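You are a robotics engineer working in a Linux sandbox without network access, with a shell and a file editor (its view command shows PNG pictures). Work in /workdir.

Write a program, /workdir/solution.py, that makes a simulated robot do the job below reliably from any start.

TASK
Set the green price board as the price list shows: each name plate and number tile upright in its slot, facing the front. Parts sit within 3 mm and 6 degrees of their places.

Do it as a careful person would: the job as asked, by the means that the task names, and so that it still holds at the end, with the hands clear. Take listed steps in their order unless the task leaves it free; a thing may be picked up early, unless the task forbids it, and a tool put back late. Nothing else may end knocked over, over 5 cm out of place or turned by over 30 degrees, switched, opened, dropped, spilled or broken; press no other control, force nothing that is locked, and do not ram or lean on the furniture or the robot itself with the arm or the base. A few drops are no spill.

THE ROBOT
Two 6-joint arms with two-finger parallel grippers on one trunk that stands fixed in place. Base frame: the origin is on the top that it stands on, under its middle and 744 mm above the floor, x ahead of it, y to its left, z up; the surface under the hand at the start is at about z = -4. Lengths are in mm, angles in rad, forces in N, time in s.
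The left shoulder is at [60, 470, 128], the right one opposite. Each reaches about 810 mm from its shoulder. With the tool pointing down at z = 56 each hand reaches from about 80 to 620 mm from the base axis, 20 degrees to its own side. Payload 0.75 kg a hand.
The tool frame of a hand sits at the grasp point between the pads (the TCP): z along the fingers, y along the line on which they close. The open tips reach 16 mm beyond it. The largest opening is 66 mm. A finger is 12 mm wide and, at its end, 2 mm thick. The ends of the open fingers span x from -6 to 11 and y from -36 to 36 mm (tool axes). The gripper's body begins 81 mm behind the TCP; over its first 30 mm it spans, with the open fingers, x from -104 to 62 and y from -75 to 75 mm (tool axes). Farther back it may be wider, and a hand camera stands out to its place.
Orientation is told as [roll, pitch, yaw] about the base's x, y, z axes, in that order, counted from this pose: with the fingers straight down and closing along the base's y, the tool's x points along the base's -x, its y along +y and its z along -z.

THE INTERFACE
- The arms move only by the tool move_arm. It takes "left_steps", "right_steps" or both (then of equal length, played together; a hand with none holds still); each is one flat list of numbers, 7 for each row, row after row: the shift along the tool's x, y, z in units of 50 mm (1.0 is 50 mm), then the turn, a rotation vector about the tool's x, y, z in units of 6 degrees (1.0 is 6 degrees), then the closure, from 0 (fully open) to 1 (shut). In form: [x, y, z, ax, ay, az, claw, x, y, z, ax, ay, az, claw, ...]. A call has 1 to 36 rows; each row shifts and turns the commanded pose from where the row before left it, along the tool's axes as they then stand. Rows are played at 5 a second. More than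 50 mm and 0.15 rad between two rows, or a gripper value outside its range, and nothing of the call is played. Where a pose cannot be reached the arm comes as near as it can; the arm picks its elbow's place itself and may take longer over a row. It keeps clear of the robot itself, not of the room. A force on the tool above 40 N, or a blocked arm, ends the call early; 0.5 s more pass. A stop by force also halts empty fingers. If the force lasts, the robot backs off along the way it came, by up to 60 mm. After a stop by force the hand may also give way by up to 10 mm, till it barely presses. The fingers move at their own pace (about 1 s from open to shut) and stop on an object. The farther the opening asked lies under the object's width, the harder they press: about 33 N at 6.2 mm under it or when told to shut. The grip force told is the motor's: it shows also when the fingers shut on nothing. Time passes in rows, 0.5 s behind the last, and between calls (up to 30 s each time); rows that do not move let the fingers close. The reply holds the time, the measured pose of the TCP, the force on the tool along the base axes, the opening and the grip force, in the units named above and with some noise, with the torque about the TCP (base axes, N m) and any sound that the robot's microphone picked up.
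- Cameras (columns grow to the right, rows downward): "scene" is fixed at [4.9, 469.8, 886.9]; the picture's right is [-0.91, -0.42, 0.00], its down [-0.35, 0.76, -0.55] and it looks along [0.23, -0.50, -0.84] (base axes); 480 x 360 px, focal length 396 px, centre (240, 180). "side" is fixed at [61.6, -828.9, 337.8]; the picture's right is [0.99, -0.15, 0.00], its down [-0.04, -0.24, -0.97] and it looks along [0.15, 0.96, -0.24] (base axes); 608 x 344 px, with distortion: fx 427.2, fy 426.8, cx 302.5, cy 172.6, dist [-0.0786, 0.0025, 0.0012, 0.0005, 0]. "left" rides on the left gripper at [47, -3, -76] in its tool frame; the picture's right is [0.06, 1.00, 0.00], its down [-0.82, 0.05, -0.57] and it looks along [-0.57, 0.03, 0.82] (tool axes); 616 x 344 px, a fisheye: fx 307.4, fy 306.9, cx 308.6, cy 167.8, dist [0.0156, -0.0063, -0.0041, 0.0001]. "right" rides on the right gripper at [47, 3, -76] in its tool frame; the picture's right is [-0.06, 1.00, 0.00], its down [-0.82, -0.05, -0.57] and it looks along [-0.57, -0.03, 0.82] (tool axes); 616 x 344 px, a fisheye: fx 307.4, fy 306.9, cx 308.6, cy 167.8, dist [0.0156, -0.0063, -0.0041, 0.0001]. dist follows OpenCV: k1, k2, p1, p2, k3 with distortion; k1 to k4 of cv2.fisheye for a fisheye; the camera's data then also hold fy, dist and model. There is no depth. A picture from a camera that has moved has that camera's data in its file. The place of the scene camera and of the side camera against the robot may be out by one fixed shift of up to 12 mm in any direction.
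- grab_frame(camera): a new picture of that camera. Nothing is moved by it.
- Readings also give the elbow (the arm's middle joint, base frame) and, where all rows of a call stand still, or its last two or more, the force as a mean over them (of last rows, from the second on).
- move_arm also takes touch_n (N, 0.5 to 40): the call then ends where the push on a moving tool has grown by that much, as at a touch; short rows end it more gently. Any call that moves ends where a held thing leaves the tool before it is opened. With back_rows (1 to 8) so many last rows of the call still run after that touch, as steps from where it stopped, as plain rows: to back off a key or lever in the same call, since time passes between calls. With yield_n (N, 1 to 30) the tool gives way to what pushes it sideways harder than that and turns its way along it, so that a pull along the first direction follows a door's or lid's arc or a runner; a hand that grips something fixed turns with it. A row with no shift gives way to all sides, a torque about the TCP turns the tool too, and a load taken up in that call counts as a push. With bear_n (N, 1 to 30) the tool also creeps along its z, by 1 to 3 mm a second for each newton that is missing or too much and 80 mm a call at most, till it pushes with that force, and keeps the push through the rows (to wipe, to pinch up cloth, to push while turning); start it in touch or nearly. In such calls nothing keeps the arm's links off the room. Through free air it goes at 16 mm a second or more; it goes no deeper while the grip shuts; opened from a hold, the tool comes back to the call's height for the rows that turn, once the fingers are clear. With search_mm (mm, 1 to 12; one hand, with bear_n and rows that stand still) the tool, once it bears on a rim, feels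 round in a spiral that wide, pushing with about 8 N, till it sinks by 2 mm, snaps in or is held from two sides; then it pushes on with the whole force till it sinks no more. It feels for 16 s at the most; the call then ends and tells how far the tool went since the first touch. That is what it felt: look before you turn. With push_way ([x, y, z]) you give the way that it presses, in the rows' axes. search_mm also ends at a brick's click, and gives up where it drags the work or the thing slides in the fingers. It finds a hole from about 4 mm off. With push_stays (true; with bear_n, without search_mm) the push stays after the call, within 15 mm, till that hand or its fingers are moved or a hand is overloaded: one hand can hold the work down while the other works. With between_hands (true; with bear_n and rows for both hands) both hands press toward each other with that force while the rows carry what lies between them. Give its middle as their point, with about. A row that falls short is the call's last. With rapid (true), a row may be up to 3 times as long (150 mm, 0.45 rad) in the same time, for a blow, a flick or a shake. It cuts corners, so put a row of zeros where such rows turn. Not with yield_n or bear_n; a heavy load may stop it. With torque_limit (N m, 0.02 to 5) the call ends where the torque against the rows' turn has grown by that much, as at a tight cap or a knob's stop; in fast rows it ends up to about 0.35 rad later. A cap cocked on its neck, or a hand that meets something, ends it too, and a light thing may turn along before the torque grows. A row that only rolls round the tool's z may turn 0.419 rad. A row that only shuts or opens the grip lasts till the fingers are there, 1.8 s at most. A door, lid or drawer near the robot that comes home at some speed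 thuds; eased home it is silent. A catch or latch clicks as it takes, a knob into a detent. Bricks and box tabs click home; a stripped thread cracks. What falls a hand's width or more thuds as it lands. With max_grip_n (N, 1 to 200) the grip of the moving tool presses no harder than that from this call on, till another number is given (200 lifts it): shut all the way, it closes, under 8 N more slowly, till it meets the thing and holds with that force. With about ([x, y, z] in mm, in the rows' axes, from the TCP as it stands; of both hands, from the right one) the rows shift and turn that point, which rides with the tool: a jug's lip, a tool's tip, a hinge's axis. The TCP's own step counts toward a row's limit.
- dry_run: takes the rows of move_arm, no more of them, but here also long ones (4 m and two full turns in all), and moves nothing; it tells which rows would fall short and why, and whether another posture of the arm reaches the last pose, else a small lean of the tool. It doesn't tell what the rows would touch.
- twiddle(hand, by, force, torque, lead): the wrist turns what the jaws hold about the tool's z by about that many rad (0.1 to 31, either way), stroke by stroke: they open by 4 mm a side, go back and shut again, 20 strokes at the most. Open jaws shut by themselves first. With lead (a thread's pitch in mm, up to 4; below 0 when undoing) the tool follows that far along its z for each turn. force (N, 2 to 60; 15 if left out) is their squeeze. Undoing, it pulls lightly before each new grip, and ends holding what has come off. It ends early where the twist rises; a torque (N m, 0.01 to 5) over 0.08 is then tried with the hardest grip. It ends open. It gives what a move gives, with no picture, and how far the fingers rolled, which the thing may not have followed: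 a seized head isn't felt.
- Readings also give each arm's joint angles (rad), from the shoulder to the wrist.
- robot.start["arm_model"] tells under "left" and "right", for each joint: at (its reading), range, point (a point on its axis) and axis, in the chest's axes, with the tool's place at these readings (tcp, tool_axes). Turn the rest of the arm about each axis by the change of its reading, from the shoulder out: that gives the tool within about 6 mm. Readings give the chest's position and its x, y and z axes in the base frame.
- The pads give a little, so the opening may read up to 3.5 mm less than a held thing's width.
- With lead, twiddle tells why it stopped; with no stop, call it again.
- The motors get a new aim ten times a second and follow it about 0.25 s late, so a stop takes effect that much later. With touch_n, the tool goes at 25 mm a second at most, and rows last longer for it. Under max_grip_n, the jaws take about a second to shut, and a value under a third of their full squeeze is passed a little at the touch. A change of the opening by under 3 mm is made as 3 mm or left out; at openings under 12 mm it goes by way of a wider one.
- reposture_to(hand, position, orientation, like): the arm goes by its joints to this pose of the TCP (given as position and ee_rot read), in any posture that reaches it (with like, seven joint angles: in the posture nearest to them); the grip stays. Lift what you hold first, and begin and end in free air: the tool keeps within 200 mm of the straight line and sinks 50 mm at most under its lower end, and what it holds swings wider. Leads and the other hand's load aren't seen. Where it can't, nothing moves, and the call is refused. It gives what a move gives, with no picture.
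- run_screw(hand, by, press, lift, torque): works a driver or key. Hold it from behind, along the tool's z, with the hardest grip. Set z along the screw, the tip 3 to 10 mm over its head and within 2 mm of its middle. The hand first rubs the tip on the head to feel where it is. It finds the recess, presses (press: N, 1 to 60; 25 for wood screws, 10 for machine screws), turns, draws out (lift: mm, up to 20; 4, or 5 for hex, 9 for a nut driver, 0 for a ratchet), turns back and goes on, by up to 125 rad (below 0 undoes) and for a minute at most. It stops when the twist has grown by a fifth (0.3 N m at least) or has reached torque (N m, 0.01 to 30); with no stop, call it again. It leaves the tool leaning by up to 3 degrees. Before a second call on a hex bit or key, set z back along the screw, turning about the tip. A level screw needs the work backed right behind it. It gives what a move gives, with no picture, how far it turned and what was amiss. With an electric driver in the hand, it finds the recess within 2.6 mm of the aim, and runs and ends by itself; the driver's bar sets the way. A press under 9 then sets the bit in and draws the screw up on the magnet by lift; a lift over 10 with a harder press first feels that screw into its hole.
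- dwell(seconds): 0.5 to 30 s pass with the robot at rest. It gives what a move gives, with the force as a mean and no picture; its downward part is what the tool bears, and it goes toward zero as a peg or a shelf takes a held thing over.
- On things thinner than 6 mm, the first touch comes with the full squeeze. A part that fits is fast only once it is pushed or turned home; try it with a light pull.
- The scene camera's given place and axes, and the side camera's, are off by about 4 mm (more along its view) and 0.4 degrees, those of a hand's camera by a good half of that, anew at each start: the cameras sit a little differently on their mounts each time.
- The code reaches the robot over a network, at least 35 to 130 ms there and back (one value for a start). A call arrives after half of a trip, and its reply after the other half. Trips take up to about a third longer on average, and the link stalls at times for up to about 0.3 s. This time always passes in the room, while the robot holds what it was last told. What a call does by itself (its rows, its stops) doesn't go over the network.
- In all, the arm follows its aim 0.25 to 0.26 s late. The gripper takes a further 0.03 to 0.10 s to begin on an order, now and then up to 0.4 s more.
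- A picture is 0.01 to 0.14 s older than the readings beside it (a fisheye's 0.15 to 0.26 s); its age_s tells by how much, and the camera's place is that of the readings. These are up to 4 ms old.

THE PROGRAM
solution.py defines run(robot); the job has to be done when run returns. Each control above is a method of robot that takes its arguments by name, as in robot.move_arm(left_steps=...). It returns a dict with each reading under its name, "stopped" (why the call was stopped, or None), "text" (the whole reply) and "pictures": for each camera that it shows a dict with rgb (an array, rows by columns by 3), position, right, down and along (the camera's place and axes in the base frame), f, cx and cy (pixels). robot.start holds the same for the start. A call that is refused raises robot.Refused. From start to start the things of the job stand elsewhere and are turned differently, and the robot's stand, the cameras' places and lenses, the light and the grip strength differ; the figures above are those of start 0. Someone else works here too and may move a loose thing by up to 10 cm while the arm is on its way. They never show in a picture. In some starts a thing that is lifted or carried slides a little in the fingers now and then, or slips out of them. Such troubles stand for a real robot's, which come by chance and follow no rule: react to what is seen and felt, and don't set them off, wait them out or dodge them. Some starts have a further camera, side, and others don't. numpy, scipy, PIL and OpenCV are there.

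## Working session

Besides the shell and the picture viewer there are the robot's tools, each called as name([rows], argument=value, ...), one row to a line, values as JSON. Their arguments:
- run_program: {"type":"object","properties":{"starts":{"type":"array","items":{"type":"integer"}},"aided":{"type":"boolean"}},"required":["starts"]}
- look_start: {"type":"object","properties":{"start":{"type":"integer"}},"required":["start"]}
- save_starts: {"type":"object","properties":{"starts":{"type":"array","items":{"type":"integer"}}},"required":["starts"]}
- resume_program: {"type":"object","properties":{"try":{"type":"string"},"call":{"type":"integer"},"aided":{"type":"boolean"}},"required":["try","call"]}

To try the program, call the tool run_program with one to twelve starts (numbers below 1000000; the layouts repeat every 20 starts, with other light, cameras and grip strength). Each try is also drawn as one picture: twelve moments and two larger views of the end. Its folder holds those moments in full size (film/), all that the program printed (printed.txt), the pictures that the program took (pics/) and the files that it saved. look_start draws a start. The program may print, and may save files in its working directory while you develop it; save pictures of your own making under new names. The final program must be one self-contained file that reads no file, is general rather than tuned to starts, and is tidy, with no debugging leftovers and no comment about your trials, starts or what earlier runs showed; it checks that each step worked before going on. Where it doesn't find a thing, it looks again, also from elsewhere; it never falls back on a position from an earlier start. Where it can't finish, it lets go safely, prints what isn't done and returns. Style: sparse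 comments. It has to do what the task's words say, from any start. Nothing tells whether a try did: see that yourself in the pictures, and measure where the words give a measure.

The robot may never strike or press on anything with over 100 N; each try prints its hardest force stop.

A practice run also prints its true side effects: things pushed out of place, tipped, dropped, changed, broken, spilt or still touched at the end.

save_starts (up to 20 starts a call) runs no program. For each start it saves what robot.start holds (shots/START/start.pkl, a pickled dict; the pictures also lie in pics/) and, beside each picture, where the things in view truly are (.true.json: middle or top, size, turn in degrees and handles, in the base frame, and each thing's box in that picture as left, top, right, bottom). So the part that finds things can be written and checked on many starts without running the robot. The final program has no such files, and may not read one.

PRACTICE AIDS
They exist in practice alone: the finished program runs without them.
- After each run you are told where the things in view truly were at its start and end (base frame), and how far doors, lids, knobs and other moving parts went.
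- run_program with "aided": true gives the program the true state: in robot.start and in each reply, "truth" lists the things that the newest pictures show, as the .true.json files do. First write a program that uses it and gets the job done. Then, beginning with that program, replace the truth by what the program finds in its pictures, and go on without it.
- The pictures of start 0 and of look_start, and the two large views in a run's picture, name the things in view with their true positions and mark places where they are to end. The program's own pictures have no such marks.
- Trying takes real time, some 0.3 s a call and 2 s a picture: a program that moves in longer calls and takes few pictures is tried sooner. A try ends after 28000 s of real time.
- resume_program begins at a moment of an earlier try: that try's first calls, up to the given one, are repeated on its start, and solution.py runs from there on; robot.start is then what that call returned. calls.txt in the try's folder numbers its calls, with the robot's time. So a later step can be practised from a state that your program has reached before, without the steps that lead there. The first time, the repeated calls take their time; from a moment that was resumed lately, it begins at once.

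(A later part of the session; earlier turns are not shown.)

```bash
cd /workdir && for d in runs/020_*; do echo $d; grep -E " R |TROUBLE" $d/notes.txt | cut -c1-190 | head -32; done
```

```text
runs/020_start40
[69] seize R right o4.8 True pad [ 0.2 -0.  31.8] F[ 0.3 -0.9  3.9]
[72] R DROP 0.11861596168395827
[80] R locate 2.3 [ 219.  -295.4   26.3] tilt 1 yaw 75 up[-0.  0.  1.] true number one t [3.  1.4 0.7] tilt 0 yaw -106.0
[80] way_round R [ 1.4 -0.4 -0.2 -0.7] False
[88] seize R right o4.8 True pad [-0.3  0.  31.4] F[ 0.1 -0.6  1.7]
[105] R END True [303.7 -11.3  63.5] tilt 0 yaw -99 up[0. 0. 1.] true number one t [4.3 1.3 0.5] tilt 0 yaw -99.0
[112] seize R right o4.8 True pad [ 0.3 -0.  31.7] F[ 1.  -0.4  2.4]
[115] R DROP 0.8323372691648385
[123] R locate 4.3 [305.3 -82.3  72.7] tilt 140 yaw -94 up[ 0.1  0.6 -0.8] true number four  [3.7 1.3 1.3] tilt 39 yaw -95.0
[123] way_round R [ 3.  -0.1 -0.6  0.1] False
[123] picks R 150 right span 34.0 upright False pad [-0.  -2.1 23.9] z [ 0.   0.7 -0.7] room 3
[130] seize R right o32.8 False pad [-0.  -1.6 24.9] F[-0.7  1.   5.7]
[135] way_round R [ 3.  -0.1 -0.6  0.1] True
[135] sight R off [ 0. -0.  0.  0. -0.  0.] [322.1  -1.4 309.7] tilt 112 yaw 180 up[ 0.3 -0.9 -0.4] true number four  [ 2.9  4.4 -2.7] tilt 111 yaw 179.0
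[139] seize R left o4.9 False pad [-0.8  0.  12.5] F[-4.2  3.   0.1]
[146] way_round R [ 3.  -0.1 -0.6  0.1] True
[146] sight R off [ 0. -0.  0. -0. -0.  0.] [320.1  -1.3 312.9] tilt 90 yaw -93 up[-1. -0.  0.] true number four  [-1.1  3.3  5.1] tilt 90 yaw -3.0
[149] seize R right o4.9 True pad [ 1.2  0.  30.7] F[-3.6 -3.5  0.5]
[170] R END True [295.3 -67.1  63.5] tilt 0 yaw -99 up[0. 0. 1.] true number four  [3.7 1.1 0.5] tilt 1 yaw -99.0
[178] seize R right o4.8 True pad [ 0.3 -0.  31.9] F[ 1.1 -0.9  1.3]
[181] R DROP 0.9592681415496515
[189] R locate 0.8 [ 288.7 -108.2   63.5] tilt 0 yaw 82 up[0. 0. 1.] true number eight [3.3 1.2 0.5] tilt 0 yaw -99.0
[189] way_round R [ 1.6 -0.2  0.4 -0.8] False
[189] R END True [ 289.  -108.6   63.5] tilt 0 yaw -99 up[0. 0. 1.] true number eight [3.  1.6 0.5] tilt 0 yaw -99.0
[198] seize R left o4.9 True pad [-41.3   0.   35.9] F[ 3.2 -2.6 -0.9]
[201] R DROP 0.403375469665757
[209] R locate 1.7 [325.8 232.3  68.3] tilt 169 yaw 87 up[-0.2  0.  -1. ] true kiwi name pl [ 4.2 -0.3  0.7] tilt 10 yaw -94.0
[209] way_round R [ 1.4 -1.1  0.  -0.9] False
[209] picks R 223 left span 6.0 upright True pad [41.  0. 35.] z [-0.2  0.  -1. ] room 3
[216] seize R left o4.9 True pad [39.9  0.  34.6] F[0.7 0.2 3. ]
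[232] R END True [271.5 111.5  31.6] tilt 0 yaw -99 up[0. 0. 1.] true kiwi name pl [ 4.5 -0.5  0.4] tilt 0 yaw -99.0
[240] seize R left o4.9 True pad [-40.8   0.   35.2] F[-0.2 -0.4  3. ]
runs/020_start41
[82] seize R right o5.0 True pad [-1.   0.  32.4] F[ 0.3 -0.5  1.9]
[85] R DROP 0.33727499668125416
[93] R locate 1.0 [ 145.5 -213.1   40.5] tilt 87 yaw -1 up[-0.9  0.5  0.1] true number one t [ 7.5  2.1 -4.5] tilt 90 yaw -174.0
[93] way_round R [ 0.  -1.9 -0.  -1.9] True
[93] picks R 1 right span 52.0 upright False pad [ 8.1  2.1 26. ] z [ 0.7 -0.7  0. ] room 1
[100] seize R right o51.5 False pad [ 7.7  2.4 26. ] F[1.  0.7 6.5]
[107] way_round R [ 0.  -1.9 -0.  -1.9] True
[107] sight R off [ 0. -0. -0.  0. -0. -0.] [320.1   0.9 306.3] tilt 150 yaw 70 up[ 0.2  0.5 -0.9] true number one t [4.9 8.1 0.7] tilt 30 yaw -118.0
[110] seize R left o5.3 False pad [-0.3  0.  15. ] F[-1.6  3.7  0.1]
[118] way_round R [ 0.  -1.9 -0.  -1.9] True
[118] sight R off [-0. -0.  0.  0. -0.  0.] [219.4   0.3 310.9] tilt 45 yaw 89 up[ 0.7 -0.   0.7] true number one t [1.6 5.7 4.1] tilt 137 yaw -90.0
[123] seize R right o5.0 True pad [ 0.1 -0.  35.9] F[-0.2 -0.8  0.8]
[143] R END True [257.2  15.9  63. ] tilt 0 yaw -109 up[0. 0. 1.] true number one t [ 1.8  3.1 -0. ] tilt 180 yaw 71.0
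[150] seize R right o5.0 True pad [ 0.5 -0.  31.3] F[-0.4 -0.3  3.4]
[153] R DROP 0.9804205580638476
[161] R locate 1.8 [230.9 -33.9  78.3] tilt 178 yaw -109 up[-0.  0. -1.] true number four  [ 2.1  1.9 -1.3] tilt 0 yaw -109.0
[161] way_round R [ 1.4 -1.  -0.3 -0.8] False
[161] picks R 328 right span 6.0 upright True pad [ 0.  0. 32.] z [ 0.  0. -1.] room 3
[171] seize R right o5.0 True pad [-0.4  0.  32.5] F[ 0.5 -1.2  0.9]
[187] R END True [238.8 -37.3  63. ] tilt 0 yaw -109 up[0. 0. 1.] true number four  [ 2.2  2.3 -0. ] tilt 0 yaw -109.0
[194] seize R right o5.0 True pad [ 0.4 -0.  32.1] F[0.8 0.  1.6]
[197] R DROP 0.9662642004504184
[205] R locate 1.1 [52.  -3.9 33.2] tilt 9 yaw 84 up[0.2 0.  1. ] true number zero  [  41.  -183.1   -7.2] tilt 0 yaw -83.0
[231] R locate 2.8 [ 46.6 -22.5  30.6] tilt 1 yaw -116 up[-0.  0.  1.] true number zero  [  46.4 -164.5   -4.6] tilt 0 yaw -83.0
[231] way_round R [ 0.1 -3.4 -0.1 -3.5] True
[231] picks R 12 right span 34.0 upright False pad [-0.   2.1 23.9] z [-0.  -0.7 -0.7] room 2
[248] attempt TROUBLE advance [7] the fingers missed it
[259] R locate 1.2 [ 49.6 -15.3  32.9] tilt 179 yaw 74 up[ 0.  0. -1.] true number zero  [  43.4 -171.7   -6.9] tilt 0 yaw -83.0
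[285] R locate 2.8 [ 46.4 -23.3  31.1] tilt 3 yaw 66 up[0. 0. 1.] true number zero  [  46.6 -163.7   -5.1] tilt 0 yaw -83.0
[285] way_round R [ 0.1 -3.5 -0.1 -3.5] False
[285] picks R 10 right span 34.0 upright False pad [-0.   2.1 23.9] z [-0.  -0.7 -0.7] room 2
[302] attempt TROUBLE advance [7] the fingers missed it
runs/020_start43
[51] seize R right o4.7 True pad [-0.5  0.  31.5] F[0.2 1.  2.6]
[54] R DROP 0.2693214882800252
[62] R locate 4.3 [ 213.4 -197.9    3.2] tilt 91 yaw 72 up[-0.  1. -0.] true number zero  [-0.4 -1.1 -0.2] tilt 90 yaw 73.0
[71] R locate 11.6 [ 213.1 -198.1    3.7] tilt 90 yaw -108 up[ 0. -1. -0.] true number zero  [-0.1 -0.9 -0.7] tilt 90 yaw 73.0
[71] way_round R [ 5.9 -0.  -2.2  0. ] False
[71] picks R 164 right span 34.0 upright False pad [ 0.  0. 26.] z [0. 1. 0.] room 3
[79] seize R right o32.9 False pad [-0.  -3.5 25.9] F[-1.  -1.4  9.1]
[84] way_round R [ 5.9 -0.  -2.2  0. ] True
[84] sight R off [ 0. -0. -0. -0. -0. -0.] [220.1  -1.4 305.8] tilt 46 yaw 0 up[ 0.  -0.7  0.7] true number zero  [ 0.9 -2.6 -1.8] tilt 46 yaw 0.0
[88] seize R left o4.7 True pad [ 1.4  0.  32.2] F[-0.4  1.6  1.9]
[106] R END True [213.   14.6  38.3] tilt 0 yaw -87 up[0. 0. 1.] true number zero  [-1.  -1.6 -0.3] tilt 0 yaw -86.0
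[114] seize R right o4.7 True pad [-0.2  0.  32.1] F[1.3 0.  2.1]
[117] R DROP 0.34532816899961616
[125] R locate 1.0 [ 364.1 -196.    54.4] tilt 179 yaw -98 up[ 0. -0. -1.] true number seven [-1.1  0.  -0.4] tilt 0 yaw -98.0
[125] way_round R [ 1.  -0.1 -0.4  0.4] False
[125] picks R 41 right span 6.0 upright False pad [-6.  0. 41.] z [ 0.  0. -1.] room 3
[131] seize R right o5.3 False pad [-6.2  0.  46.7] F[-2.5 -2.3 12.1]
[137] way_round R [ 1.  -0.1 -0.4  0.4] True
[137] sight R off [-0.  0. -0. -0. -0.  0.] [322.2  -0.5 306.9] tilt 89 yaw 84 up[1. 0. 0.] true number seven [-0.2 -2.5 -1.9] tilt 90 yaw -63.0
[140] seize R left o4.7 False pad [-1.5  0.  11.8] F[-1.7  3.5 -0.7]
[147] way_round R [ 1.  -0.1 -0.4  0.4] True
[147] sight R off [-0.  0. -0.  0.  0. -0.] [320.1  -0.4 311.4] tilt 90 yaw 106 up[ 1. -0.  0.] true number seven [ 0.9 -1.6 -1.4] tilt 91 yaw -72.0
[150] seize R right o4.7 True pad [-0.1  0.  30.9] F[-2.6 -2.7  0.3]
[170] R END True [216.1 -41.6  38.4] tilt 0 yaw -87 up[0. 0. 1.] true number seven [-0.1 -2.4 -0.4] tilt 0 yaw -87.0
[178] seize R right o4.7 True pad [ 0.6 -0.  30.8] F[ 0.4 -0.6  2.5]
[181] R DROP 0.7245101643567502
[189] R locate 0.8 [ 339.5 -151.3   26.3] tilt 179 yaw -3 up[-0.  0. -1.] true number nine  [-0.5 -0.7 -0.3] tilt 0 yaw -2.0
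[189] way_round R [ 0.8 -0.1  0.3 -0.3] False
[189] picks R 54 right span 6.0 upright True pad [ 0.  0. 32.] z [-0.4  0.  -0.9] room 1
[196] seize R right o4.7 True pad [ 0.1 -0.  31.9] F[1.3 0.7 2.9]
[211] R END True [318.2 -77.7 102.2] tilt 0 yaw -87 up[0. 0. 1.] true number nine  [-0.2 -1.3 -0.2] tilt 0 yaw -87.0
[221] seize R left o5.0 True pad [40.7  0.  33.9] F[ 0.7 -1.2  2.3]
runs/020_start44
[51] seize R right o4.9 True pad [ 0.6 -0.  33.2] F[3.6 2.5 0.5]
[54] R DROP 0.5349752439690642
[62] R locate 5.1 [ 390.7 -103.2   -5.3] tilt 91 yaw -68 up[-0. -1. -0.] true number eight [ 0.3  1.2 -0.7] tilt 90 yaw -69.0
[71] R locate 12.2 [ 390.8 -103.3   -5.4] tilt 88 yaw -68 up[-0.  1.  0.] true number eight [ 0.2  1.3 -0.6] tilt 90 yaw -69.0
[71] way_round R [ 0.  -6.2 -0.  -6.2] True
[71] picks R 0 
[87] R locate 5.8 [389.  -98.1  -6. ] tilt 90 yaw 112 up[-0. -1. -0.] true number eight [-1.   2.1  0. ] tilt 90 yaw -68.0
[96] R locate 11.8 [389.  -97.8  -6.3] tilt 90 yaw 113 up[-0.  1. -0.] true number eight [-1.   1.8  0.3] tilt 90 yaw -68.0
[96] way_round R [ 0.  -5.6 -0.  -5.3] False
[96] picks R 0 
[96] attempt TROUBLE advance [7] a fallen part cannot be gripped
[105] R locate 5.8 [389.1 -98.   -6.3] tilt 90 yaw -68 up[ 0. -1. -0.] true number eight [-1.1  2.   0.3] tilt 90 yaw -68.0
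[114] R locate 11.6 [389.4 -97.8  -6.4] tilt 90 yaw -69 up[0. 1. 0.] true number eight [-1.4  1.8  0.4] tilt 90 yaw -68.0
[114] way_round R [ 0.  -5.6 -0.  -5.2] True
[114] picks R 0 
[114] attempt TROUBLE advance [7] a fallen part cannot be gripped
[123] R locate 5.7 [389.  -97.8  -6.1] tilt 89 yaw -68 up[0. 1. 0.] true number eight [-1.   1.8  0.1] tilt 90 yaw -68.0
[132] R locate 11.6 [389.4 -97.4  -6.8] tilt 90 yaw 112 up[-0. -1.  0.] true number eight [-1.4  1.4  0.8] tilt 90 yaw -68.0
[132] way_round R [ 0.  -5.6 -0.  -5.3] False
[132] picks R 0 
[132] attempt TROUBLE advance [7] a fallen part cannot be gripped
[141] R locate 5.8 [389.2 -98.   -5.7] tilt 90 yaw 111 up[-0.  1. -0.] true number eight [-1.2  2.  -0.3] tilt 90 yaw -68.0
[150] R locate 11.7 [389.6 -97.5  -6.5] tilt 91 yaw -68 up[ 0.  1. -0.] true number eight [-1.6  1.5  0.5] tilt 90 yaw -68.0
[150] way_round R [ 0.  -5.3 -0.  -5.6] False
[150] picks R 0 
[150] attempt TROUBLE advance [7] a fallen part cannot be gripped
[159] R locate 5.7 [389.6 -97.5  -6.3] tilt 90 yaw 112 up[-0.  1.  0.] true number eight [-1.6  1.5  0.3] tilt 90 yaw -68.0
[168] R locate 11.6 [389.5 -97.4  -6.6] tilt 90 yaw 112 up[-0.  1.  0.] true number eight [-1.5  1.4  0.6] tilt 90 yaw -68.0
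[168] way_round R [ 0.  -5.3 -0.  -5.6] True
[168] picks R 0 
[168] attempt TROUBLE advance [7] a fallen part cannot be gripped
[177] R locate 5.7 [389.6 -98.   -6.1] tilt 90 yaw 111 up[-0.1 -1.  -0. ] true number eight [-1.6  2.   0.1] tilt 90 yaw -68.0
```

```bash
cd /workdir && ls && wc -l src/*.py
```

```text
ba.py
build.py
cal.pkl
cal.py
core.py
dr.py
e.py
ed.py
eo.py
es.py
fing.py
fing2.py
fr.pkl
fr.py
fr2.py
geo.py
geo2.py
geo3.py
geo4.py
held.py
kin.py
lay.py
loc.py
lst.py
mont.py
ms.py
mt.py
o.txt
o1.txt
pics
pk.py
rp.py
runs
shots
solution.py
src
src_bak1
start0
strays.pkl
t.py
t2.py
t3.py
t_disc.py
tq.py
tv.py
v
vis.py
   131 src/1_geometry.py
   414 src/2_vision.py
   240 src/3_world.py
   203 src/4_arm.py
   104 src/5_reading.py
   117 src/6_stray.py
   249 src/7_rescue.py
   341 src/8_task.py
   119 src/dev.py
     7 src/x1.py
    21 src/x2.py
    60 src/x3.py
    31 src/x4.py
    32 src/x5.py
    18 src/x6.py
  2087 total
```

```bash
cd /workdir && cat src/1_geometry.py src/2_vision.py
```

```text
"""Sets the price board from the price list, guided by the two hand cameras.

Poses are 4x4 matrices in mm. The frame of a thing or part has its origin under
its middle, x to the right as seen from the front, y to the back and z up.
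"""
import collections
import contextlib
import functools
import itertools

import cv2
import numpy as np
from scipy import ndimage
from scipy.optimize import linear_sum_assignment
from scipy.spatial import cKDTree
from scipy.spatial.transform import Rotation

DEG = np.pi / 180
TILE, PLATE, THICK, TALL = 34.0, 130.0, 6.0, 52.0


class Trouble(Exception):
    """A step did not work."""


# ---------------------------------------------------------------- geometry

def frame(rotation=None, place=(0, 0, 0)):
    pose = np.eye(4)
    if rotation is not None:
        pose[:3, :3] = rotation
    pose[:3, 3] = place
    return pose


def shift(x=0.0, y=0.0, z=0.0):
    return frame(None, (x, y, z))


def turn(axis, angle):
    i, j = {"x": (1, 2), "y": (2, 0), "z": (0, 1)}[axis]
    pose = np.eye(4)
    pose[i, i] = pose[j, j] = np.cos(angle)
    pose[j, i] = np.sin(angle)
    pose[i, j] = -pose[j, i]
    return pose


def inv(pose):
    return frame(pose[:3, :3].T, -pose[:3, :3].T @ pose[:3, 3])


def apply(pose, points):
    return np.asarray(points) @ pose[:3, :3].T + pose[:3, 3]


def twist(v):
    return frame(cv2.Rodrigues(np.array(v[3:], float))[0], v[:3])


def untwist(pose):
    return np.r_[pose[:3, 3], Rotation.from_matrix(pose[:3, :3]).as_rotvec()]


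def adjoint(pose):
    r = pose[:3, :3]
    return np.block([[r, np.cross(np.eye(3), pose[:3, 3]) @ r], [np.zeros((3, 3)), r]])


def spread(pose, mm, degrees):
    """Covariance of a twist that has these deviations along the axes of pose."""
    root = adjoint(pose) * np.r_[np.ones(3) * mm, np.ones(3) * degrees * DEG]
    return root @ root.T


def unit(v):
    return v / (np.linalg.norm(v, axis=-1, keepdims=True) + 1e-12)


def corners(x, y, z):
    return np.array(list(itertools.product(x, y, z)), float)


class Chain:
    """Kinematics of one arm: waist, shoulder, elbow and a three-joint wrist."""

    def __init__(self, model, chest):
        points = np.array(model["point"], float)
        upper = points[3] - points[1]
        self.sign = np.sign(model["axis"][0][2])
        self.shoulder = points[1] + chest
        self.upper = np.linalg.norm(upper)
        self.fore = np.linalg.norm(points[5] - points[3])
        self.hand = np.linalg.norm(np.array(model["tcp"]) - points[5])
        waist = self.sign * model["at"][0]
        self.crank = np.arctan2(upper[:2] @ [np.cos(waist), np.sin(waist)], upper[2]) - model["at"][1]
        self.limits = np.delete(np.array(model["range"], float), 2, axis=0)
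        # Keep away from the stretched elbow and the straight wrist.
        self.limits[2, 0], self.limits[4, 0] = self.crank + 0.12, 0.12

    def forward(self, q):
        waist = turn("z", self.sign * q[0])
        fore = waist @ turn("y", q[1] + q[2])
        pose = fore @ turn("z", self.sign * q[3]) @ turn("y", q[4]) @ turn("z", self.sign * q[5])
        pose[:3, 3] = (self.shoulder + self.upper * (waist @ turn("y", q[1] + self.crank))[:3, 2]
                       + self.fore * fore[:3, 2] + self.hand * pose[:3, 2])
        return pose

    def inverse(self, pose):
        d = pose[:3, 3] - self.hand * pose[:3, 2] - self.shoulder
        far, a, b = np.linalg.norm(d), self.upper, self.fore
        waist, line = np.arctan2(d[1], d[0]), np.arctan2(np.hypot(d[0], d[1]), d[2])
        upper = line - np.arccos(np.clip((a * a + far * far - b * b) / (2 * a * far), -1, 1))
        fore = line + np.arccos(np.clip((b * b + far * far - a * a) / (2 * b * far), -1, 1))
        w = (turn("z", waist) @ turn("y", fore)).T @ pose
        return np.array([self.sign * waist, upper - self.crank, fore - upper + self.crank,
                         self.sign * np.arctan2(w[1, 2], w[0, 2]), np.arccos(np.clip(w[2, 2], -1, 1)),
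                         self.sign * np.arctan2(w[2, 1], -w[2, 0])])

    def leeway(self, q):
        return min((q - self.limits[:, 0]).min(), (self.limits[:, 1] - q).min())

    def load(self, q):
        """Rough gravity torque on each joint, N m."""
        s, c = np.sin(q[1] + q[2]), np.cos(q[1] + q[2])
        elbow = 3.4 * s + 0.55 * (s * np.cos(q[4]) + c * np.cos(q[3]) * np.sin(q[4]))
        return np.array([0, elbow + 6.6 * np.sin(q[1] + self.crank), elbow,
                         -0.55 * s * np.sin(q[3]) * np.sin(q[4]),
                         0.55 * (c * np.sin(q[4]) + s * np.cos(q[3]) * np.cos(q[4])), 0])


# ---------------------------------------------------------------- pictures

WOOD, GREEN, HOLE, GREY, WHITE = range(5)
# Typical colour of an upright and of a level face of each material.
SHADES = np.array([(215, 170, 120), (215, 170, 120), (22, 42, 26), (60, 105, 75), (20, 30, 22), (20, 30, 22),
                   (65, 60, 58), (110, 108, 112), (120, 110, 98), (240, 232, 215)], float)
# Outline of a shut finger as its camera sees it: inner edge, tip, back, knuckle.
FINGER = np.array([(-34.0, 9.0, -74.4), (-24.66, 6.35, -49.05), (-1.4, -0.23, 14.15), (8.83, 0.01, 15.21),
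                   (17.84, 24.61, -34.68), (26.5, 25.3, -46.2), (26.9, 26.5, -52.0), (24.4, 27.0, -57.4),
                   (18.6, 27.9, -59.9), (3.0, 28.0, -72.0)])
RANDOM = np.random.default_rng(0)


class Shot:
    """A picture of a hand's fisheye camera."""

    def __init__(self, picture):
        self.rgb = np.asarray(picture["rgb"], np.float32)
        self.linear = ((self.rgb + 8) / 255) ** 2.2
        self.focal = np.array([picture["f"], picture.get("fy", picture["f"])])
        self.centre = np.array([picture["cx"], picture["cy"]]) - 0.5
        self.bend = np.r_[np.array(picture["dist"], float)[::-1], 1.0]
        axes = np.column_stack([picture["right"], picture["down"], picture["along"]])
        self.told_pose = frame(Rotation.from_matrix(axes).as_matrix(), picture["position"])
        v, u = np.indices(self.rgb.shape[:2])
        self.mask = (np.hypot(u - self.centre[0], v - self.centre[1]) < 1.07 * self.focal[0]).astype(np.uint8)
        self.hide([])
        self.far, self.any_background = np.full_like(self.room, 2000), False

    def project(self, points):
        r = np.hypot(points[..., 0], points[..., 1]) + 1e-9
        angle = np.minimum(np.arctan2(r, points[..., 2]), 1.5)
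        return points[..., :2] * (angle * np.polyval(self.bend, angle ** 2) / r)[..., None] * self.focal + self.centre

    def rays(self, uv):
        xy = (uv - self.centre) / self.focal
        angle = r = np.linalg.norm(xy, axis=-1, keepdims=True) + 1e-9
        for _ in range(4):
            angle = r / np.polyval(self.bend, angle ** 2)
        return np.concatenate([xy / r * np.sin(angle), np.cos(angle)], -1)

    @staticmethod
    def sample(image, uv):
        return cv2.remap(image, uv.astype(np.float32), None, cv2.INTER_LINEAR)

    def hide(self, polygons):
        """Masks the polygons; self.room is each pixel's distance from what is masked."""
        for polygon in polygons:
            cv2.fillPoly(self.mask, [np.round(polygon).astype(np.int32)], 0)
        self.room = cv2.distanceTransform(np.pad(self.mask, 1), cv2.DIST_L2, 3)[1:-1, 1:-1].copy()

    def shows(self, points):
        uv = self.project(points)
        return (self.sample(self.room, uv) > 3) & (np.linalg.norm(points, axis=-1) < self.sample(self.far, uv) + 2)

    def hull(self, view, box):
        """The polygon that a box (x0, x1, y0, y1, z0, z1) covers."""
        points = corners(*(np.linspace(box[k], box[k + 1], 5) for k in (0, 2, 4)))
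        return cv2.convexHull(np.round(self.project(apply(view, points))).astype(np.int32))[:, 0]

    def hide_fingers(self, mount, opening):
        outline = np.linspace(FINGER[:-1], FINGER[1:], 6, axis=1).reshape(-1, 3) + [0, opening / 2, 0]
        sides = [self.project(apply(inv(mount), outline * [1, s, 1])) for s in (-1, 1)]
        self.hide([np.vstack([uv, uv[[-1, 0]] + [0, 999]]) for uv in sides])

    def normals(self, points, ways):
        """Pixels of edge points, the edges' normals there and their pixels per mm."""
        uv = self.project(points)
        along = (self.project(points + 0.1 * ways) - uv) * 10
        return uv, unit(along)[:, ::-1] * [1, -1], np.linalg.norm(along, axis=1)

    def jacobian(self, points, normal):
        uv = self.project(points)
        move = np.stack([((self.project(points + 0.01 * e) - uv) * normal).sum(1) * 100 for e in np.eye(3)], 1)
        return np.hstack([move, np.cross(points, move)])

    def slopes(self, uv, normal, contrast, reach):
        """Relative change of colour towards contrast, at each pixel along the normals."""
        grid = uv[:, None] + np.arange(-reach - 3, reach + 4.0)[:, None] * normal[:, None]
        along = (normal[:, ::-1] * [1, -1])[:, None]
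        line = sum(self.sample(self.linear, grid + k * along) for k in (-1.5, 0, 1.5))
        level = ndimage.gaussian_filter1d(line, 7.0, axis=1, mode="reflect") * 2.2 + 1e-3
        slope = ndimage.gaussian_filter1d(line, 1.0, axis=1, order=1, mode="nearest") / level
        change = np.linalg.norm(slope, axis=2) if self.any_background else (slope * contrast[:, None]).sum(2)
        return (change * (self.sample(self.room, grid) > 3.5))[:, 3:-3]


def strongest(slopes, floor=0.04):
    """Offset of the best edge in each row, and whether there is one."""
    reach = slopes.shape[1] // 2
    offsets = np.arange(1 - reach, reach)
    a, b, c = slopes[:, :-2], slopes[:, 1:-1], slopes[:, 2:]
    peak = (b > a) & (b >= c) & (b > floor) & (a * c != 0)
    score = peak * np.minimum(b, 0.25) * np.exp(-2.0 * (offsets / reach) ** 2)
    at = np.arange(len(slopes)), score.argmax(1)
    a, b, c = a[at], b[at], c[at]
    return offsets[at[1]] + np.clip(0.5 * (a - c) / (a - 2 * b + c - 1e-9), -1, 1), score[at] > 0


def fit_mount(told, shots):
    """The camera's pose on its hand, from the fingers' outlines in (shot, opening) pairs."""
    spans = [(1, 0.05, 0.95, 24), (2, 0.25, 0.75, 6), (3, 0.12, 0.82, 18)]
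    points = np.vstack([FINGER[k] + np.linspace(a, b, n)[:, None] * (FINGER[k + 1] - FINGER[k]) for k, a, b, n in spans])
    ways = np.vstack([np.tile(unit(FINGER[k + 1] - FINGER[k]), (n, 1)) for k, _, _, n in spans])
    prior = 0.3 * np.linalg.inv(spread(np.eye(4), 1.8, 0.17))
    mount = told
    for reach in (28, 20, 14, 9, 6, 4):
        found = []
        for (shot, opening), side in itertools.product(shots, (-1, 1)):
            seen = apply(inv(mount), (points + [0, opening / 2, 0]) * [1, side, 1])
            uv, normal, _ = shot.normals(seen, side * ways * [1, side, 1] @ mount[:3, :3])
            slopes = shot.slopes(uv, normal, np.full((len(uv), 3), 0.58), reach)
            found.append((shot.jacobian(seen, normal), *strongest(slopes, 0.1)))
        jac, off, ok = map(np.concatenate, zip(*found))
        step = np.zeros(6)
        for k in range(8):
            weight = ok / (1 + ((off - jac @ step) / max(0.7, reach / (1 + k))) ** 2) ** 2
            step = np.linalg.solve(jac.T * weight @ jac + prior,
                                   jac.T @ (weight * off) - prior @ untwist(inv(mount) @ told))
        mount = mount @ inv(twist(step))
    return mount, np.mean(ok & (abs(off - jac @ step) < 1))


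class Solid:
    """A shape made of boxes (x0, x1, y0, y1, z0, z1, material), with points along its edges."""

    def __init__(self, boxes, pitch=3.0):
        boxes = np.array(boxes, float)
        self.low, self.high, self.material = boxes[:, 0:6:2], boxes[:, 1:6:2], boxes[:, 6].astype(int)
        self.pitch = pitch
        points, axes, owners = [], [], []
        for box, size in enumerate(self.high - self.low):
            for axis, corner in itertools.product(range(3), itertools.product((0.0, 1.0), repeat=2)):
                n = int(round(size[axis] / pitch))
                if n and (size[2] > 1.5 or corner[1]):
                    share = np.insert(np.tile(corner, (n, 1)), axis, (np.arange(n) + 0.5) / n, axis=1)
                    points.append(self.low[box] + share * size)
                    axes += [axis] * n
                    owners += [box] * n
        self.points, self.axis, self.owner = np.vstack(points), np.array(axes), np.array(owners)
        # A slot looks dark from part way down its bevel.
        self.marks = self.points - np.outer(self.material[self.owner] == HOLE, [0, 0, 0.5])

    def cast(self, view, rays):
        """Distance to the first hit of each camera ray, and the shade there."""
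        origin, scale = inv(view)[:3, 3], 1 / (rays @ view[:3, :3] + 1e-12)[:, None]
        a, b = (self.low - origin) * scale, (self.high - origin) * scale
        entries = np.minimum(a, b)
        near = entries.max(2)
        near[(near > np.maximum(a, b).min(2)) | (near < 0)] = np.inf
        at = np.arange(len(rays)), near.argmin(1)
        return near[at], np.where(np.isfinite(near[at]), 2 * self.material[at[1]] + (entries[at].argmax(1) == 2), 0)


def first_hits(solids, rays):
    """Distance and shade of the nearest of the (solid, view) pairs along each ray."""
    far, shade = map(np.array, zip(*(solid.cast(view, rays) for solid, view in solids)))
    return far.min(0), shade[far.argmin(0), np.arange(len(rays))]


class Edges:
    """The edge points of a solid that should show in a shot, among other (solid, relative pose) pairs."""

    def __init__(self, shot, solid, view, others=()):
        solids = [(solid, view)] + [(other, view @ pose) for other, pose in others]
        points = apply(view, solid.points)
        index = np.flatnonzero(shot.sample(shot.room, shot.project(points)[None])[0] > 6)
        index = index[first_hits(solids, points[index])[0] > 0.997]
        uv, normal, scale = shot.normals(points[index], view[:3, :3].T[solid.axis[index]])
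        shade = [first_hits(solids, shot.rays(uv + k * normal))[1] for k in (2.5, 0.15, -0.15, -2.5)]
        contrast = np.log((SHADES[shade[0]] + 25) / (SHADES[shade[3]] + 25))
        # Wood may lie in shadow, so against anything about as bright only its hue counts.
        light = contrast.mean(1, keepdims=True)
        by_hue = (np.minimum(shade[0], shade[3]) == 0)[:, None] & (abs(light) < 0.5)
        strength = np.linalg.norm(np.where(by_hue, contrast, light / 1.7), axis=1)
        keep = (strength > 0.45) & (shade[0] == shade[1]) & (shade[2] == shade[3])
        contrast = np.where(by_hue, 2 * unit(contrast - light), unit(contrast))
        self.index, self.normal, self.contrast = index[keep], normal[keep], contrast[keep]
        self.weight = np.minimum(1, scale[keep] * solid.pitch / 4)
        self.marks = solid.marks[self.index]
        bevel = (solid.material[solid.owner[self.index]] == HOLE) * shot.focal[0] / np.linalg.norm(points[self.index], axis=1)
        self.slack = np.hypot(1.5, 1.3 * bevel)
        self.uv = shot.project(apply(view, self.marks))


class Fit:
    """The pose of a solid in the camera's frame, fitted to a shot's edges from a guess and its covariance."""

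    def __init__(self, shot, solid, guess, doubt, others=(), least=30):
        self.shot, self.solid, self.others, self.least = shot, solid, others, least
        self.view, self.quality, self.support, self.info = guess, 0.0, 0.0, np.zeros((6, 6))
        if self.search(doubt) and self.search(doubt / 6):
            self.refine(guess, np.linalg.inv(doubt))

    def look(self):
        self.edges = Edges(self.shot, self.solid, self.view, self.others)
        return len(self.edges.index) >= self.least

    def search(self, doubt):
        if not self.look():
            return False
        e = self.edges
        some = RANDOM.permutation(len(e.index))[:400]
        root = np.linalg.cholesky(doubt)
        jac = self.shot.jacobian(apply(self.view, e.marks[some]), e.normal[some]) @ root
        scatter = np.percentile(np.linalg.norm(jac, axis=1), 70)
        reach = int(np.clip(3 * scatter, 8, 70))
        slopes = np.clip(self.shot.slopes(e.uv[some], e.normal[some], e.contrast[some], reach) / 0.2, -0.3, 1)
        weight = e.weight[some] / e.weight[some].sum()
        tries = np.vstack([np.zeros(6), RANDOM.normal(size=(1500, 6))])
        for blur in np.geomspace(max(scatter / 3, 1.5), 1, 5):
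            soft = ndimage.maximum_filter1d(slopes, 2 * int(blur) - 1, axis=1)
            soft = ndimage.gaussian_filter1d(soft, 0.7 * blur, axis=1)
            soft[:, [0, -1]] = 0
            at = np.clip(np.rint(tries @ jac.T).astype(int) + reach, 0, 2 * reach)
            best = tries[np.argsort(0.003 * (tries ** 2).sum(1) - soft[np.arange(len(jac)), at] @ weight)[:50]]
            stride = np.linalg.cholesky(np.linalg.inv(jac.T @ jac / len(jac) / (0.4 * blur) ** 2 + 4 * np.eye(6)))
            tries = np.vstack([best, np.repeat(best, 29, axis=0) + RANDOM.normal(size=(1450, 6)) @ stride.T])
        self.view = twist(root @ best[0]) @ self.view
        return True

    def refine(self, guess, prior):
        for reach in (6, 4, 4):
            if not self.look():
                return
            e = self.edges
            off, ok = strongest(self.shot.slopes(e.uv, e.normal, e.contrast, reach))
            target = e.uv + off[:, None] * e.normal
            for k in range(6):
                points = apply(self.view, e.marks)
                jac = self.shot.jacobian(points, e.normal)
                miss = ((target - self.shot.project(points)) * e.normal).sum(1)
                weight = e.weight * ok / (1 + (miss / max(0.9, reach / (2 + k))) ** 2) ** 2
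                self.info = jac.T * weight @ jac
                pull = jac.T @ (weight * miss) - prior @ untwist(self.view @ inv(guess))
                self.view = twist(np.linalg.solve(self.info + prior, pull)) @ self.view
        self.agree = ok & (abs(miss) < e.slack)
        self.support = e.weight @ self.agree
        # Long edges say nothing about a shift along them, so the cross edges are judged apart.
        long = self.solid.axis[e.index] == 0
        self.quality = min((e.weight @ (self.agree & group) + 6) / (e.weight @ group + 8) for group in (long, ~long))


def cross_lines(shots, uv):
    """Along a strip sampled every quarter pixel: how clearly a line crosses it in all the shots, and its redness."""
    strengths, hues = [], []
    for shot in shots:
        line = shot.sample(shot.linear, uv).mean(0) + 0.002
        level = ndimage.gaussian_filter1d(line, 14, 0) + 0.01
        slope, bend = (4 ** order * ndimage.gaussian_filter1d(line, 4, 0, order, truncate=6) / level for order in (1, 2))
        strengths.append(np.maximum(np.hypot(slope.mean(1), 2.5 * slope.std(1)), -2 * bend.mean(1)))
        hues.append(ndimage.gaussian_filter1d(np.log(line[:, 0] / line[:, 1]), 4))
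    inside = ndimage.minimum_filter1d((uv[0, :, 1] > 0) & (uv[0, :, 1] < len(shots[0].rgb) - 1), 25)
    return inside * (0.9 * np.min(strengths, 0) + 0.1 * np.max(strengths, 0)), np.min(hues, 0)


def edge_on(shots, view, width, pivot, sunk=0.0):
    """How a part that is seen edge on has moved from its view, within its own plane.

    Its outline has three bends: the near foot, which may be hidden once it is sunk in a slot, and both ends of
    the top. Returns the move, whether it is more than the error of the view, and whether the bends were seen.
    """
    eye, focal = inv(view)[:3, 3] * [1, 0, 1], shots[0].focal[0]
    near = np.sign(eye[0])
    bends = np.array([(1, 0, sunk), (1, 0, TALL), (-1, 0, TALL)]) * [near * width / 2, 1, 1]

    def slid(x, z, angle):
        return shift(x, 0, z) @ shift(*pivot) @ turn("y", angle * DEG) @ shift(*-pivot)

    def bearings(points):
        return np.arctan2(near * (eye - points)[:, 0], (eye - points)[:, 2]) * focal

    expected, outline = bearings(bends), np.linspace(bends[:-1], bends[1:], 20, axis=1).reshape(-1, 3)
    sweep = np.arange(expected.min() - 120, expected.max() + 120, 0.25)
    far = np.interp(sweep, np.minimum.accumulate(bearings(outline)[::-1])[::-1], np.linalg.norm(outline - eye, axis=1))
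    spine = eye - far[:, None] * np.c_[near * np.sin(sweep / focal), 0 * sweep, np.cos(sweep / focal)]
    strip = shots[0].project(apply(view, spine + corners([0], np.linspace(-1.5, 1.5, 11), [0])[:, None]))
    strength, hue = cross_lines(shots, strip)
    green = np.cumsum(hue < np.percentile(hue[(sweep > expected[1]) & (sweep < expected[2])], 70) - 0.4)
    peaks = (strength > 0.045) & (strength == ndimage.maximum_filter1d(strength, 29))
    places, worth = sweep[peaks], 7 * np.tanh((strength[peaks] - 0.035) / 0.1)

    best = None
    options = [[-1, *[k for k in np.argsort(abs(places - at))[:6] if abs(places[k] - at) < 100]] for at in expected]
    for moved, *choice in itertools.product((False, True), *options):
        seen = np.array(choice) >= 0
        chosen = np.array(choice)[seen]
        if (np.diff(chosen) > 0).all() and not (moved and sunk and seen[0]):
            move, sigma = np.zeros(3), (3.0, 6.0, 9.0) if moved else (0.9, 0.9, 0.8)
            for _ in range(1 + 2 * moved):
                at, *nudged = (bearings(apply(slid(*(move + step) * sigma), bends)) for step in 0.01 * np.eye(4, 3, -1))
                jac = 100 * (nudged - at).T
                step = np.linalg.solve(jac[seen].T @ jac[seen] + 0.4 * np.eye(3),
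                                       jac[seen].T @ (places[chosen] - at[seen]) - 0.4 * move)
                move, at = move + step, at + jac @ step
            span = at[int(sunk > 0):2].min() + 2, at[2] - 2
            within = (places > span[0]) & (places < span[1]) & (abs(places - at[1]) > 4)
            cost = (move @ move + ((places[chosen] - at[seen]) ** 2).sum() / 0.4) / 2 + 4.5 * moved
            cost += worth[within].sum() - worth[chosen].sum() + 0.2 * np.ptp(np.interp(span, sweep, green))
            if best is None or cost < best[0]:
                near_seen = seen[:2].any() if at[0] > at[1] - 8 else seen[int(sunk > 0):2].all()
                best = cost, slid(*move * sigma), moved, near_seen and seen[2]
    return best[1:]


def tints(shot):
    """Log red to green, log green to blue and log brightness, with the wooden top as the standard."""
    logs = np.log(cv2.GaussianBlur(shot.rgb, (0, 0), 1.2) + 4)
    warm, yellow, light = logs[..., 0] - logs[..., 1], logs[..., 1] - logs[..., 2], logs[..., 1]
    wood = (shot.room > 0) & (warm > 0.1) & (warm < 0.45) & (yellow > 0.22) & (light > 4.4)
    top = [np.median(v[wood]) for v in (warm, yellow, light)] if wood.sum() > 2000 else (0.23, 0.34, 5.1)
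    return warm - top[0] + 0.23, yellow - top[1] + 0.34, light - top[2]


def stands(places, level):
    """Rotations (to multiply row vectors with) and origins of places (x, y, yaw) on the table."""
    turns = Rotation.from_euler("z", places[:, 2:]).as_matrix().transpose(0, 2, 1)
    return turns, np.c_[places[:, :2], np.full(len(places), level)][:, None]


def climb(score, tries, count, strides):
    """The best places (x, y, yaw), well apart, by a random search about the tries."""
    for stride in (*strides, 0.0):
        best = []
        for place in tries[np.argsort(-score(tries))]:
            if all(np.hypot(*(place - other)[:2]) > 45 or np.cos(place[2] - other[2]) < 0.85 for other in best):
                best.append(place)
                if len(best) == count:
                    break
        tries = np.repeat(best, 100, axis=0)
        tries = np.vstack([best, tries + RANDOM.normal(size=tries.shape) * [16, 16, 0.16] * stride])
    return best


def ground(shot, camera, uv, height):
    """Where the pixels' rays come down to the height, and whether that is over the table."""
    rays = shot.rays(uv) @ camera[:3, :3].T
    spots = camera[:2, 3] + rays[:, :2] * ((height - camera[2, 3]) / np.minimum(rays[:, 2], -1e-3))[:, None]
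    return spots, (spots[:, 0] > 0) & (spots[:, 0] < 850) & (abs(spots[:, 1]) < 580)


def rough_places(shot, free, camera, solid, level):
    """Places on the table at which the solid covers free pixels of its own colour."""
    warm, yellow, light = tints(shot)
    material = solid.material[0]
    if material == GREEN:
        odds = np.where(warm < -0.12, 1.0, np.where(light < -1.1, 0.0, -1.0))
    else:
        odds = np.where((warm > -0.12) & (warm + yellow < 0.36) & (light > -1.35), light < -0.12, -1.0)
    odds = (odds * free).astype(np.float32)
    uv = np.argwhere(cv2.blur(odds, (9, 9)) > 0.5)[:, ::-1]
    spots, on_table = ground(shot, camera, uv, level + solid.high[:, 2].max() / 2)
    spots = spots[on_table]
    if len(spots) < 300:
        return []
    size = solid.high - solid.low
    faces = [(box, axis, end) for box in range(len(size)) for axis in range(3) for end in (0, 1)]
    areas = np.array([np.prod(size[box]) / size[box, axis] * (axis < 2 or end) * (solid.material[box] == material)
                      for box, axis, end in faces])
    box, axis, end = np.array(faces)[RANDOM.choice(len(faces), 300, p=areas / areas.sum())].T
    share = RANDOM.random((len(box), 3))
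    share[np.arange(len(box)), axis] = end
    points, normals = solid.low[box] + share * size[box], np.eye(3)[axis] * (2 * end - 1)[:, None]
    probe = (points + 0.5 * normals)[:, None]
    outer = ~((probe > solid.low) & (probe < solid.high)).all(2).any(1)

    def cover(tries):
        turns, origins = stands(tries, level)
        sight = points[outer] @ turns + origins - camera[:3, 3]
        area = np.maximum(0, -(sight * (normals[outer] @ turns)).sum(2)) / np.linalg.norm(sight, axis=2) ** 3
        return (area * shot.sample(odds, shot.project(sight @ camera[:3, :3]))).sum(1)

    tries = np.c_[spots[RANDOM.integers(len(spots), size=2500)] + RANDOM.normal(0, 30, (2500, 2)),
                  RANDOM.uniform(-np.pi, np.pi, 2500)]
    return climb(cover, tries, 8, (1.0, 0.6, 0.3))


# The price list: its sheet on the easel, its lines from the bottom up, and the middles of "$" and the digits.
SHEET = shift(y=-100) @ turn("x", -30 * DEG)
LINES, FIGURES = (52.7, 132.5, 212.3), (65, 96, 144, 175)


def find_sheet(shot, free, camera, level):
    """The place of the price list, known by its red prices under a green heading."""
    warm = tints(shot)[0]
    tint = (np.clip((warm - 0.3) / 0.5, 0, 1) - np.clip(-(warm + 0.03) / 0.25, 0, 1)) * free
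    tint = cv2.GaussianBlur(tint.astype(np.float32), (0, 0), 2)
    figures = corners(FIGURES, [0], LINES)
    points = np.vstack([corners(np.arange(30, 208, 7), [0], np.arange(18, 250, 8)),
                        corners(np.arange(-200, 201, 25), [0], np.arange(250, 325, 7))])
    points += RANDOM.uniform(-3, 3, points.shape) * [1, 0, 1]
    inside = (abs(points[:, None] - figures) < [13.5, 1, 19.5]).all(2)
    pattern = 0.6 * inside.any(1) - 0.6 * (abs(points[:, 2] - 285) < 22)

    def seen(tries):
        turns, origins = stands(tries, level)
        return shot.sample(tint, shot.project(apply(inv(camera), apply(SHEET, points) @ turns + origins)))

    uv = np.argwhere(tint > 0.3)[:, ::-1]
    if len(uv) < 200:
        return None
    guess = apply(SHEET, figures)[RANDOM.integers(len(figures), size=3000)]
    spots, on_table = ground(shot, camera, uv[RANDOM.integers(len(uv), size=3000)], level + guess[:, 2])
    if on_table.sum() < 100:
        return None
    yaws = np.arctan2(*(spots - camera[:2, 3]).T[::-1]) - np.pi / 2 + RANDOM.uniform(-1, 1, 3000)
    tries = np.c_[spots - Rotation.from_euler("z", yaws[:, None]).apply(guess)[:, :2], yaws][on_table]
    place = climb(lambda t: -((seen(t) - pattern) ** 2).sum(1), tries, 4, (0.8, 0.5, 0.3, 0.2, 0.1, 0.05))[0]
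    found = seen(place[None])[0]
    if (found @ inside > 0.2 * inside.sum(0)).sum() >= 10 and abs(found[pattern == 0]).mean() < 0.1:
        return place
    return None
```

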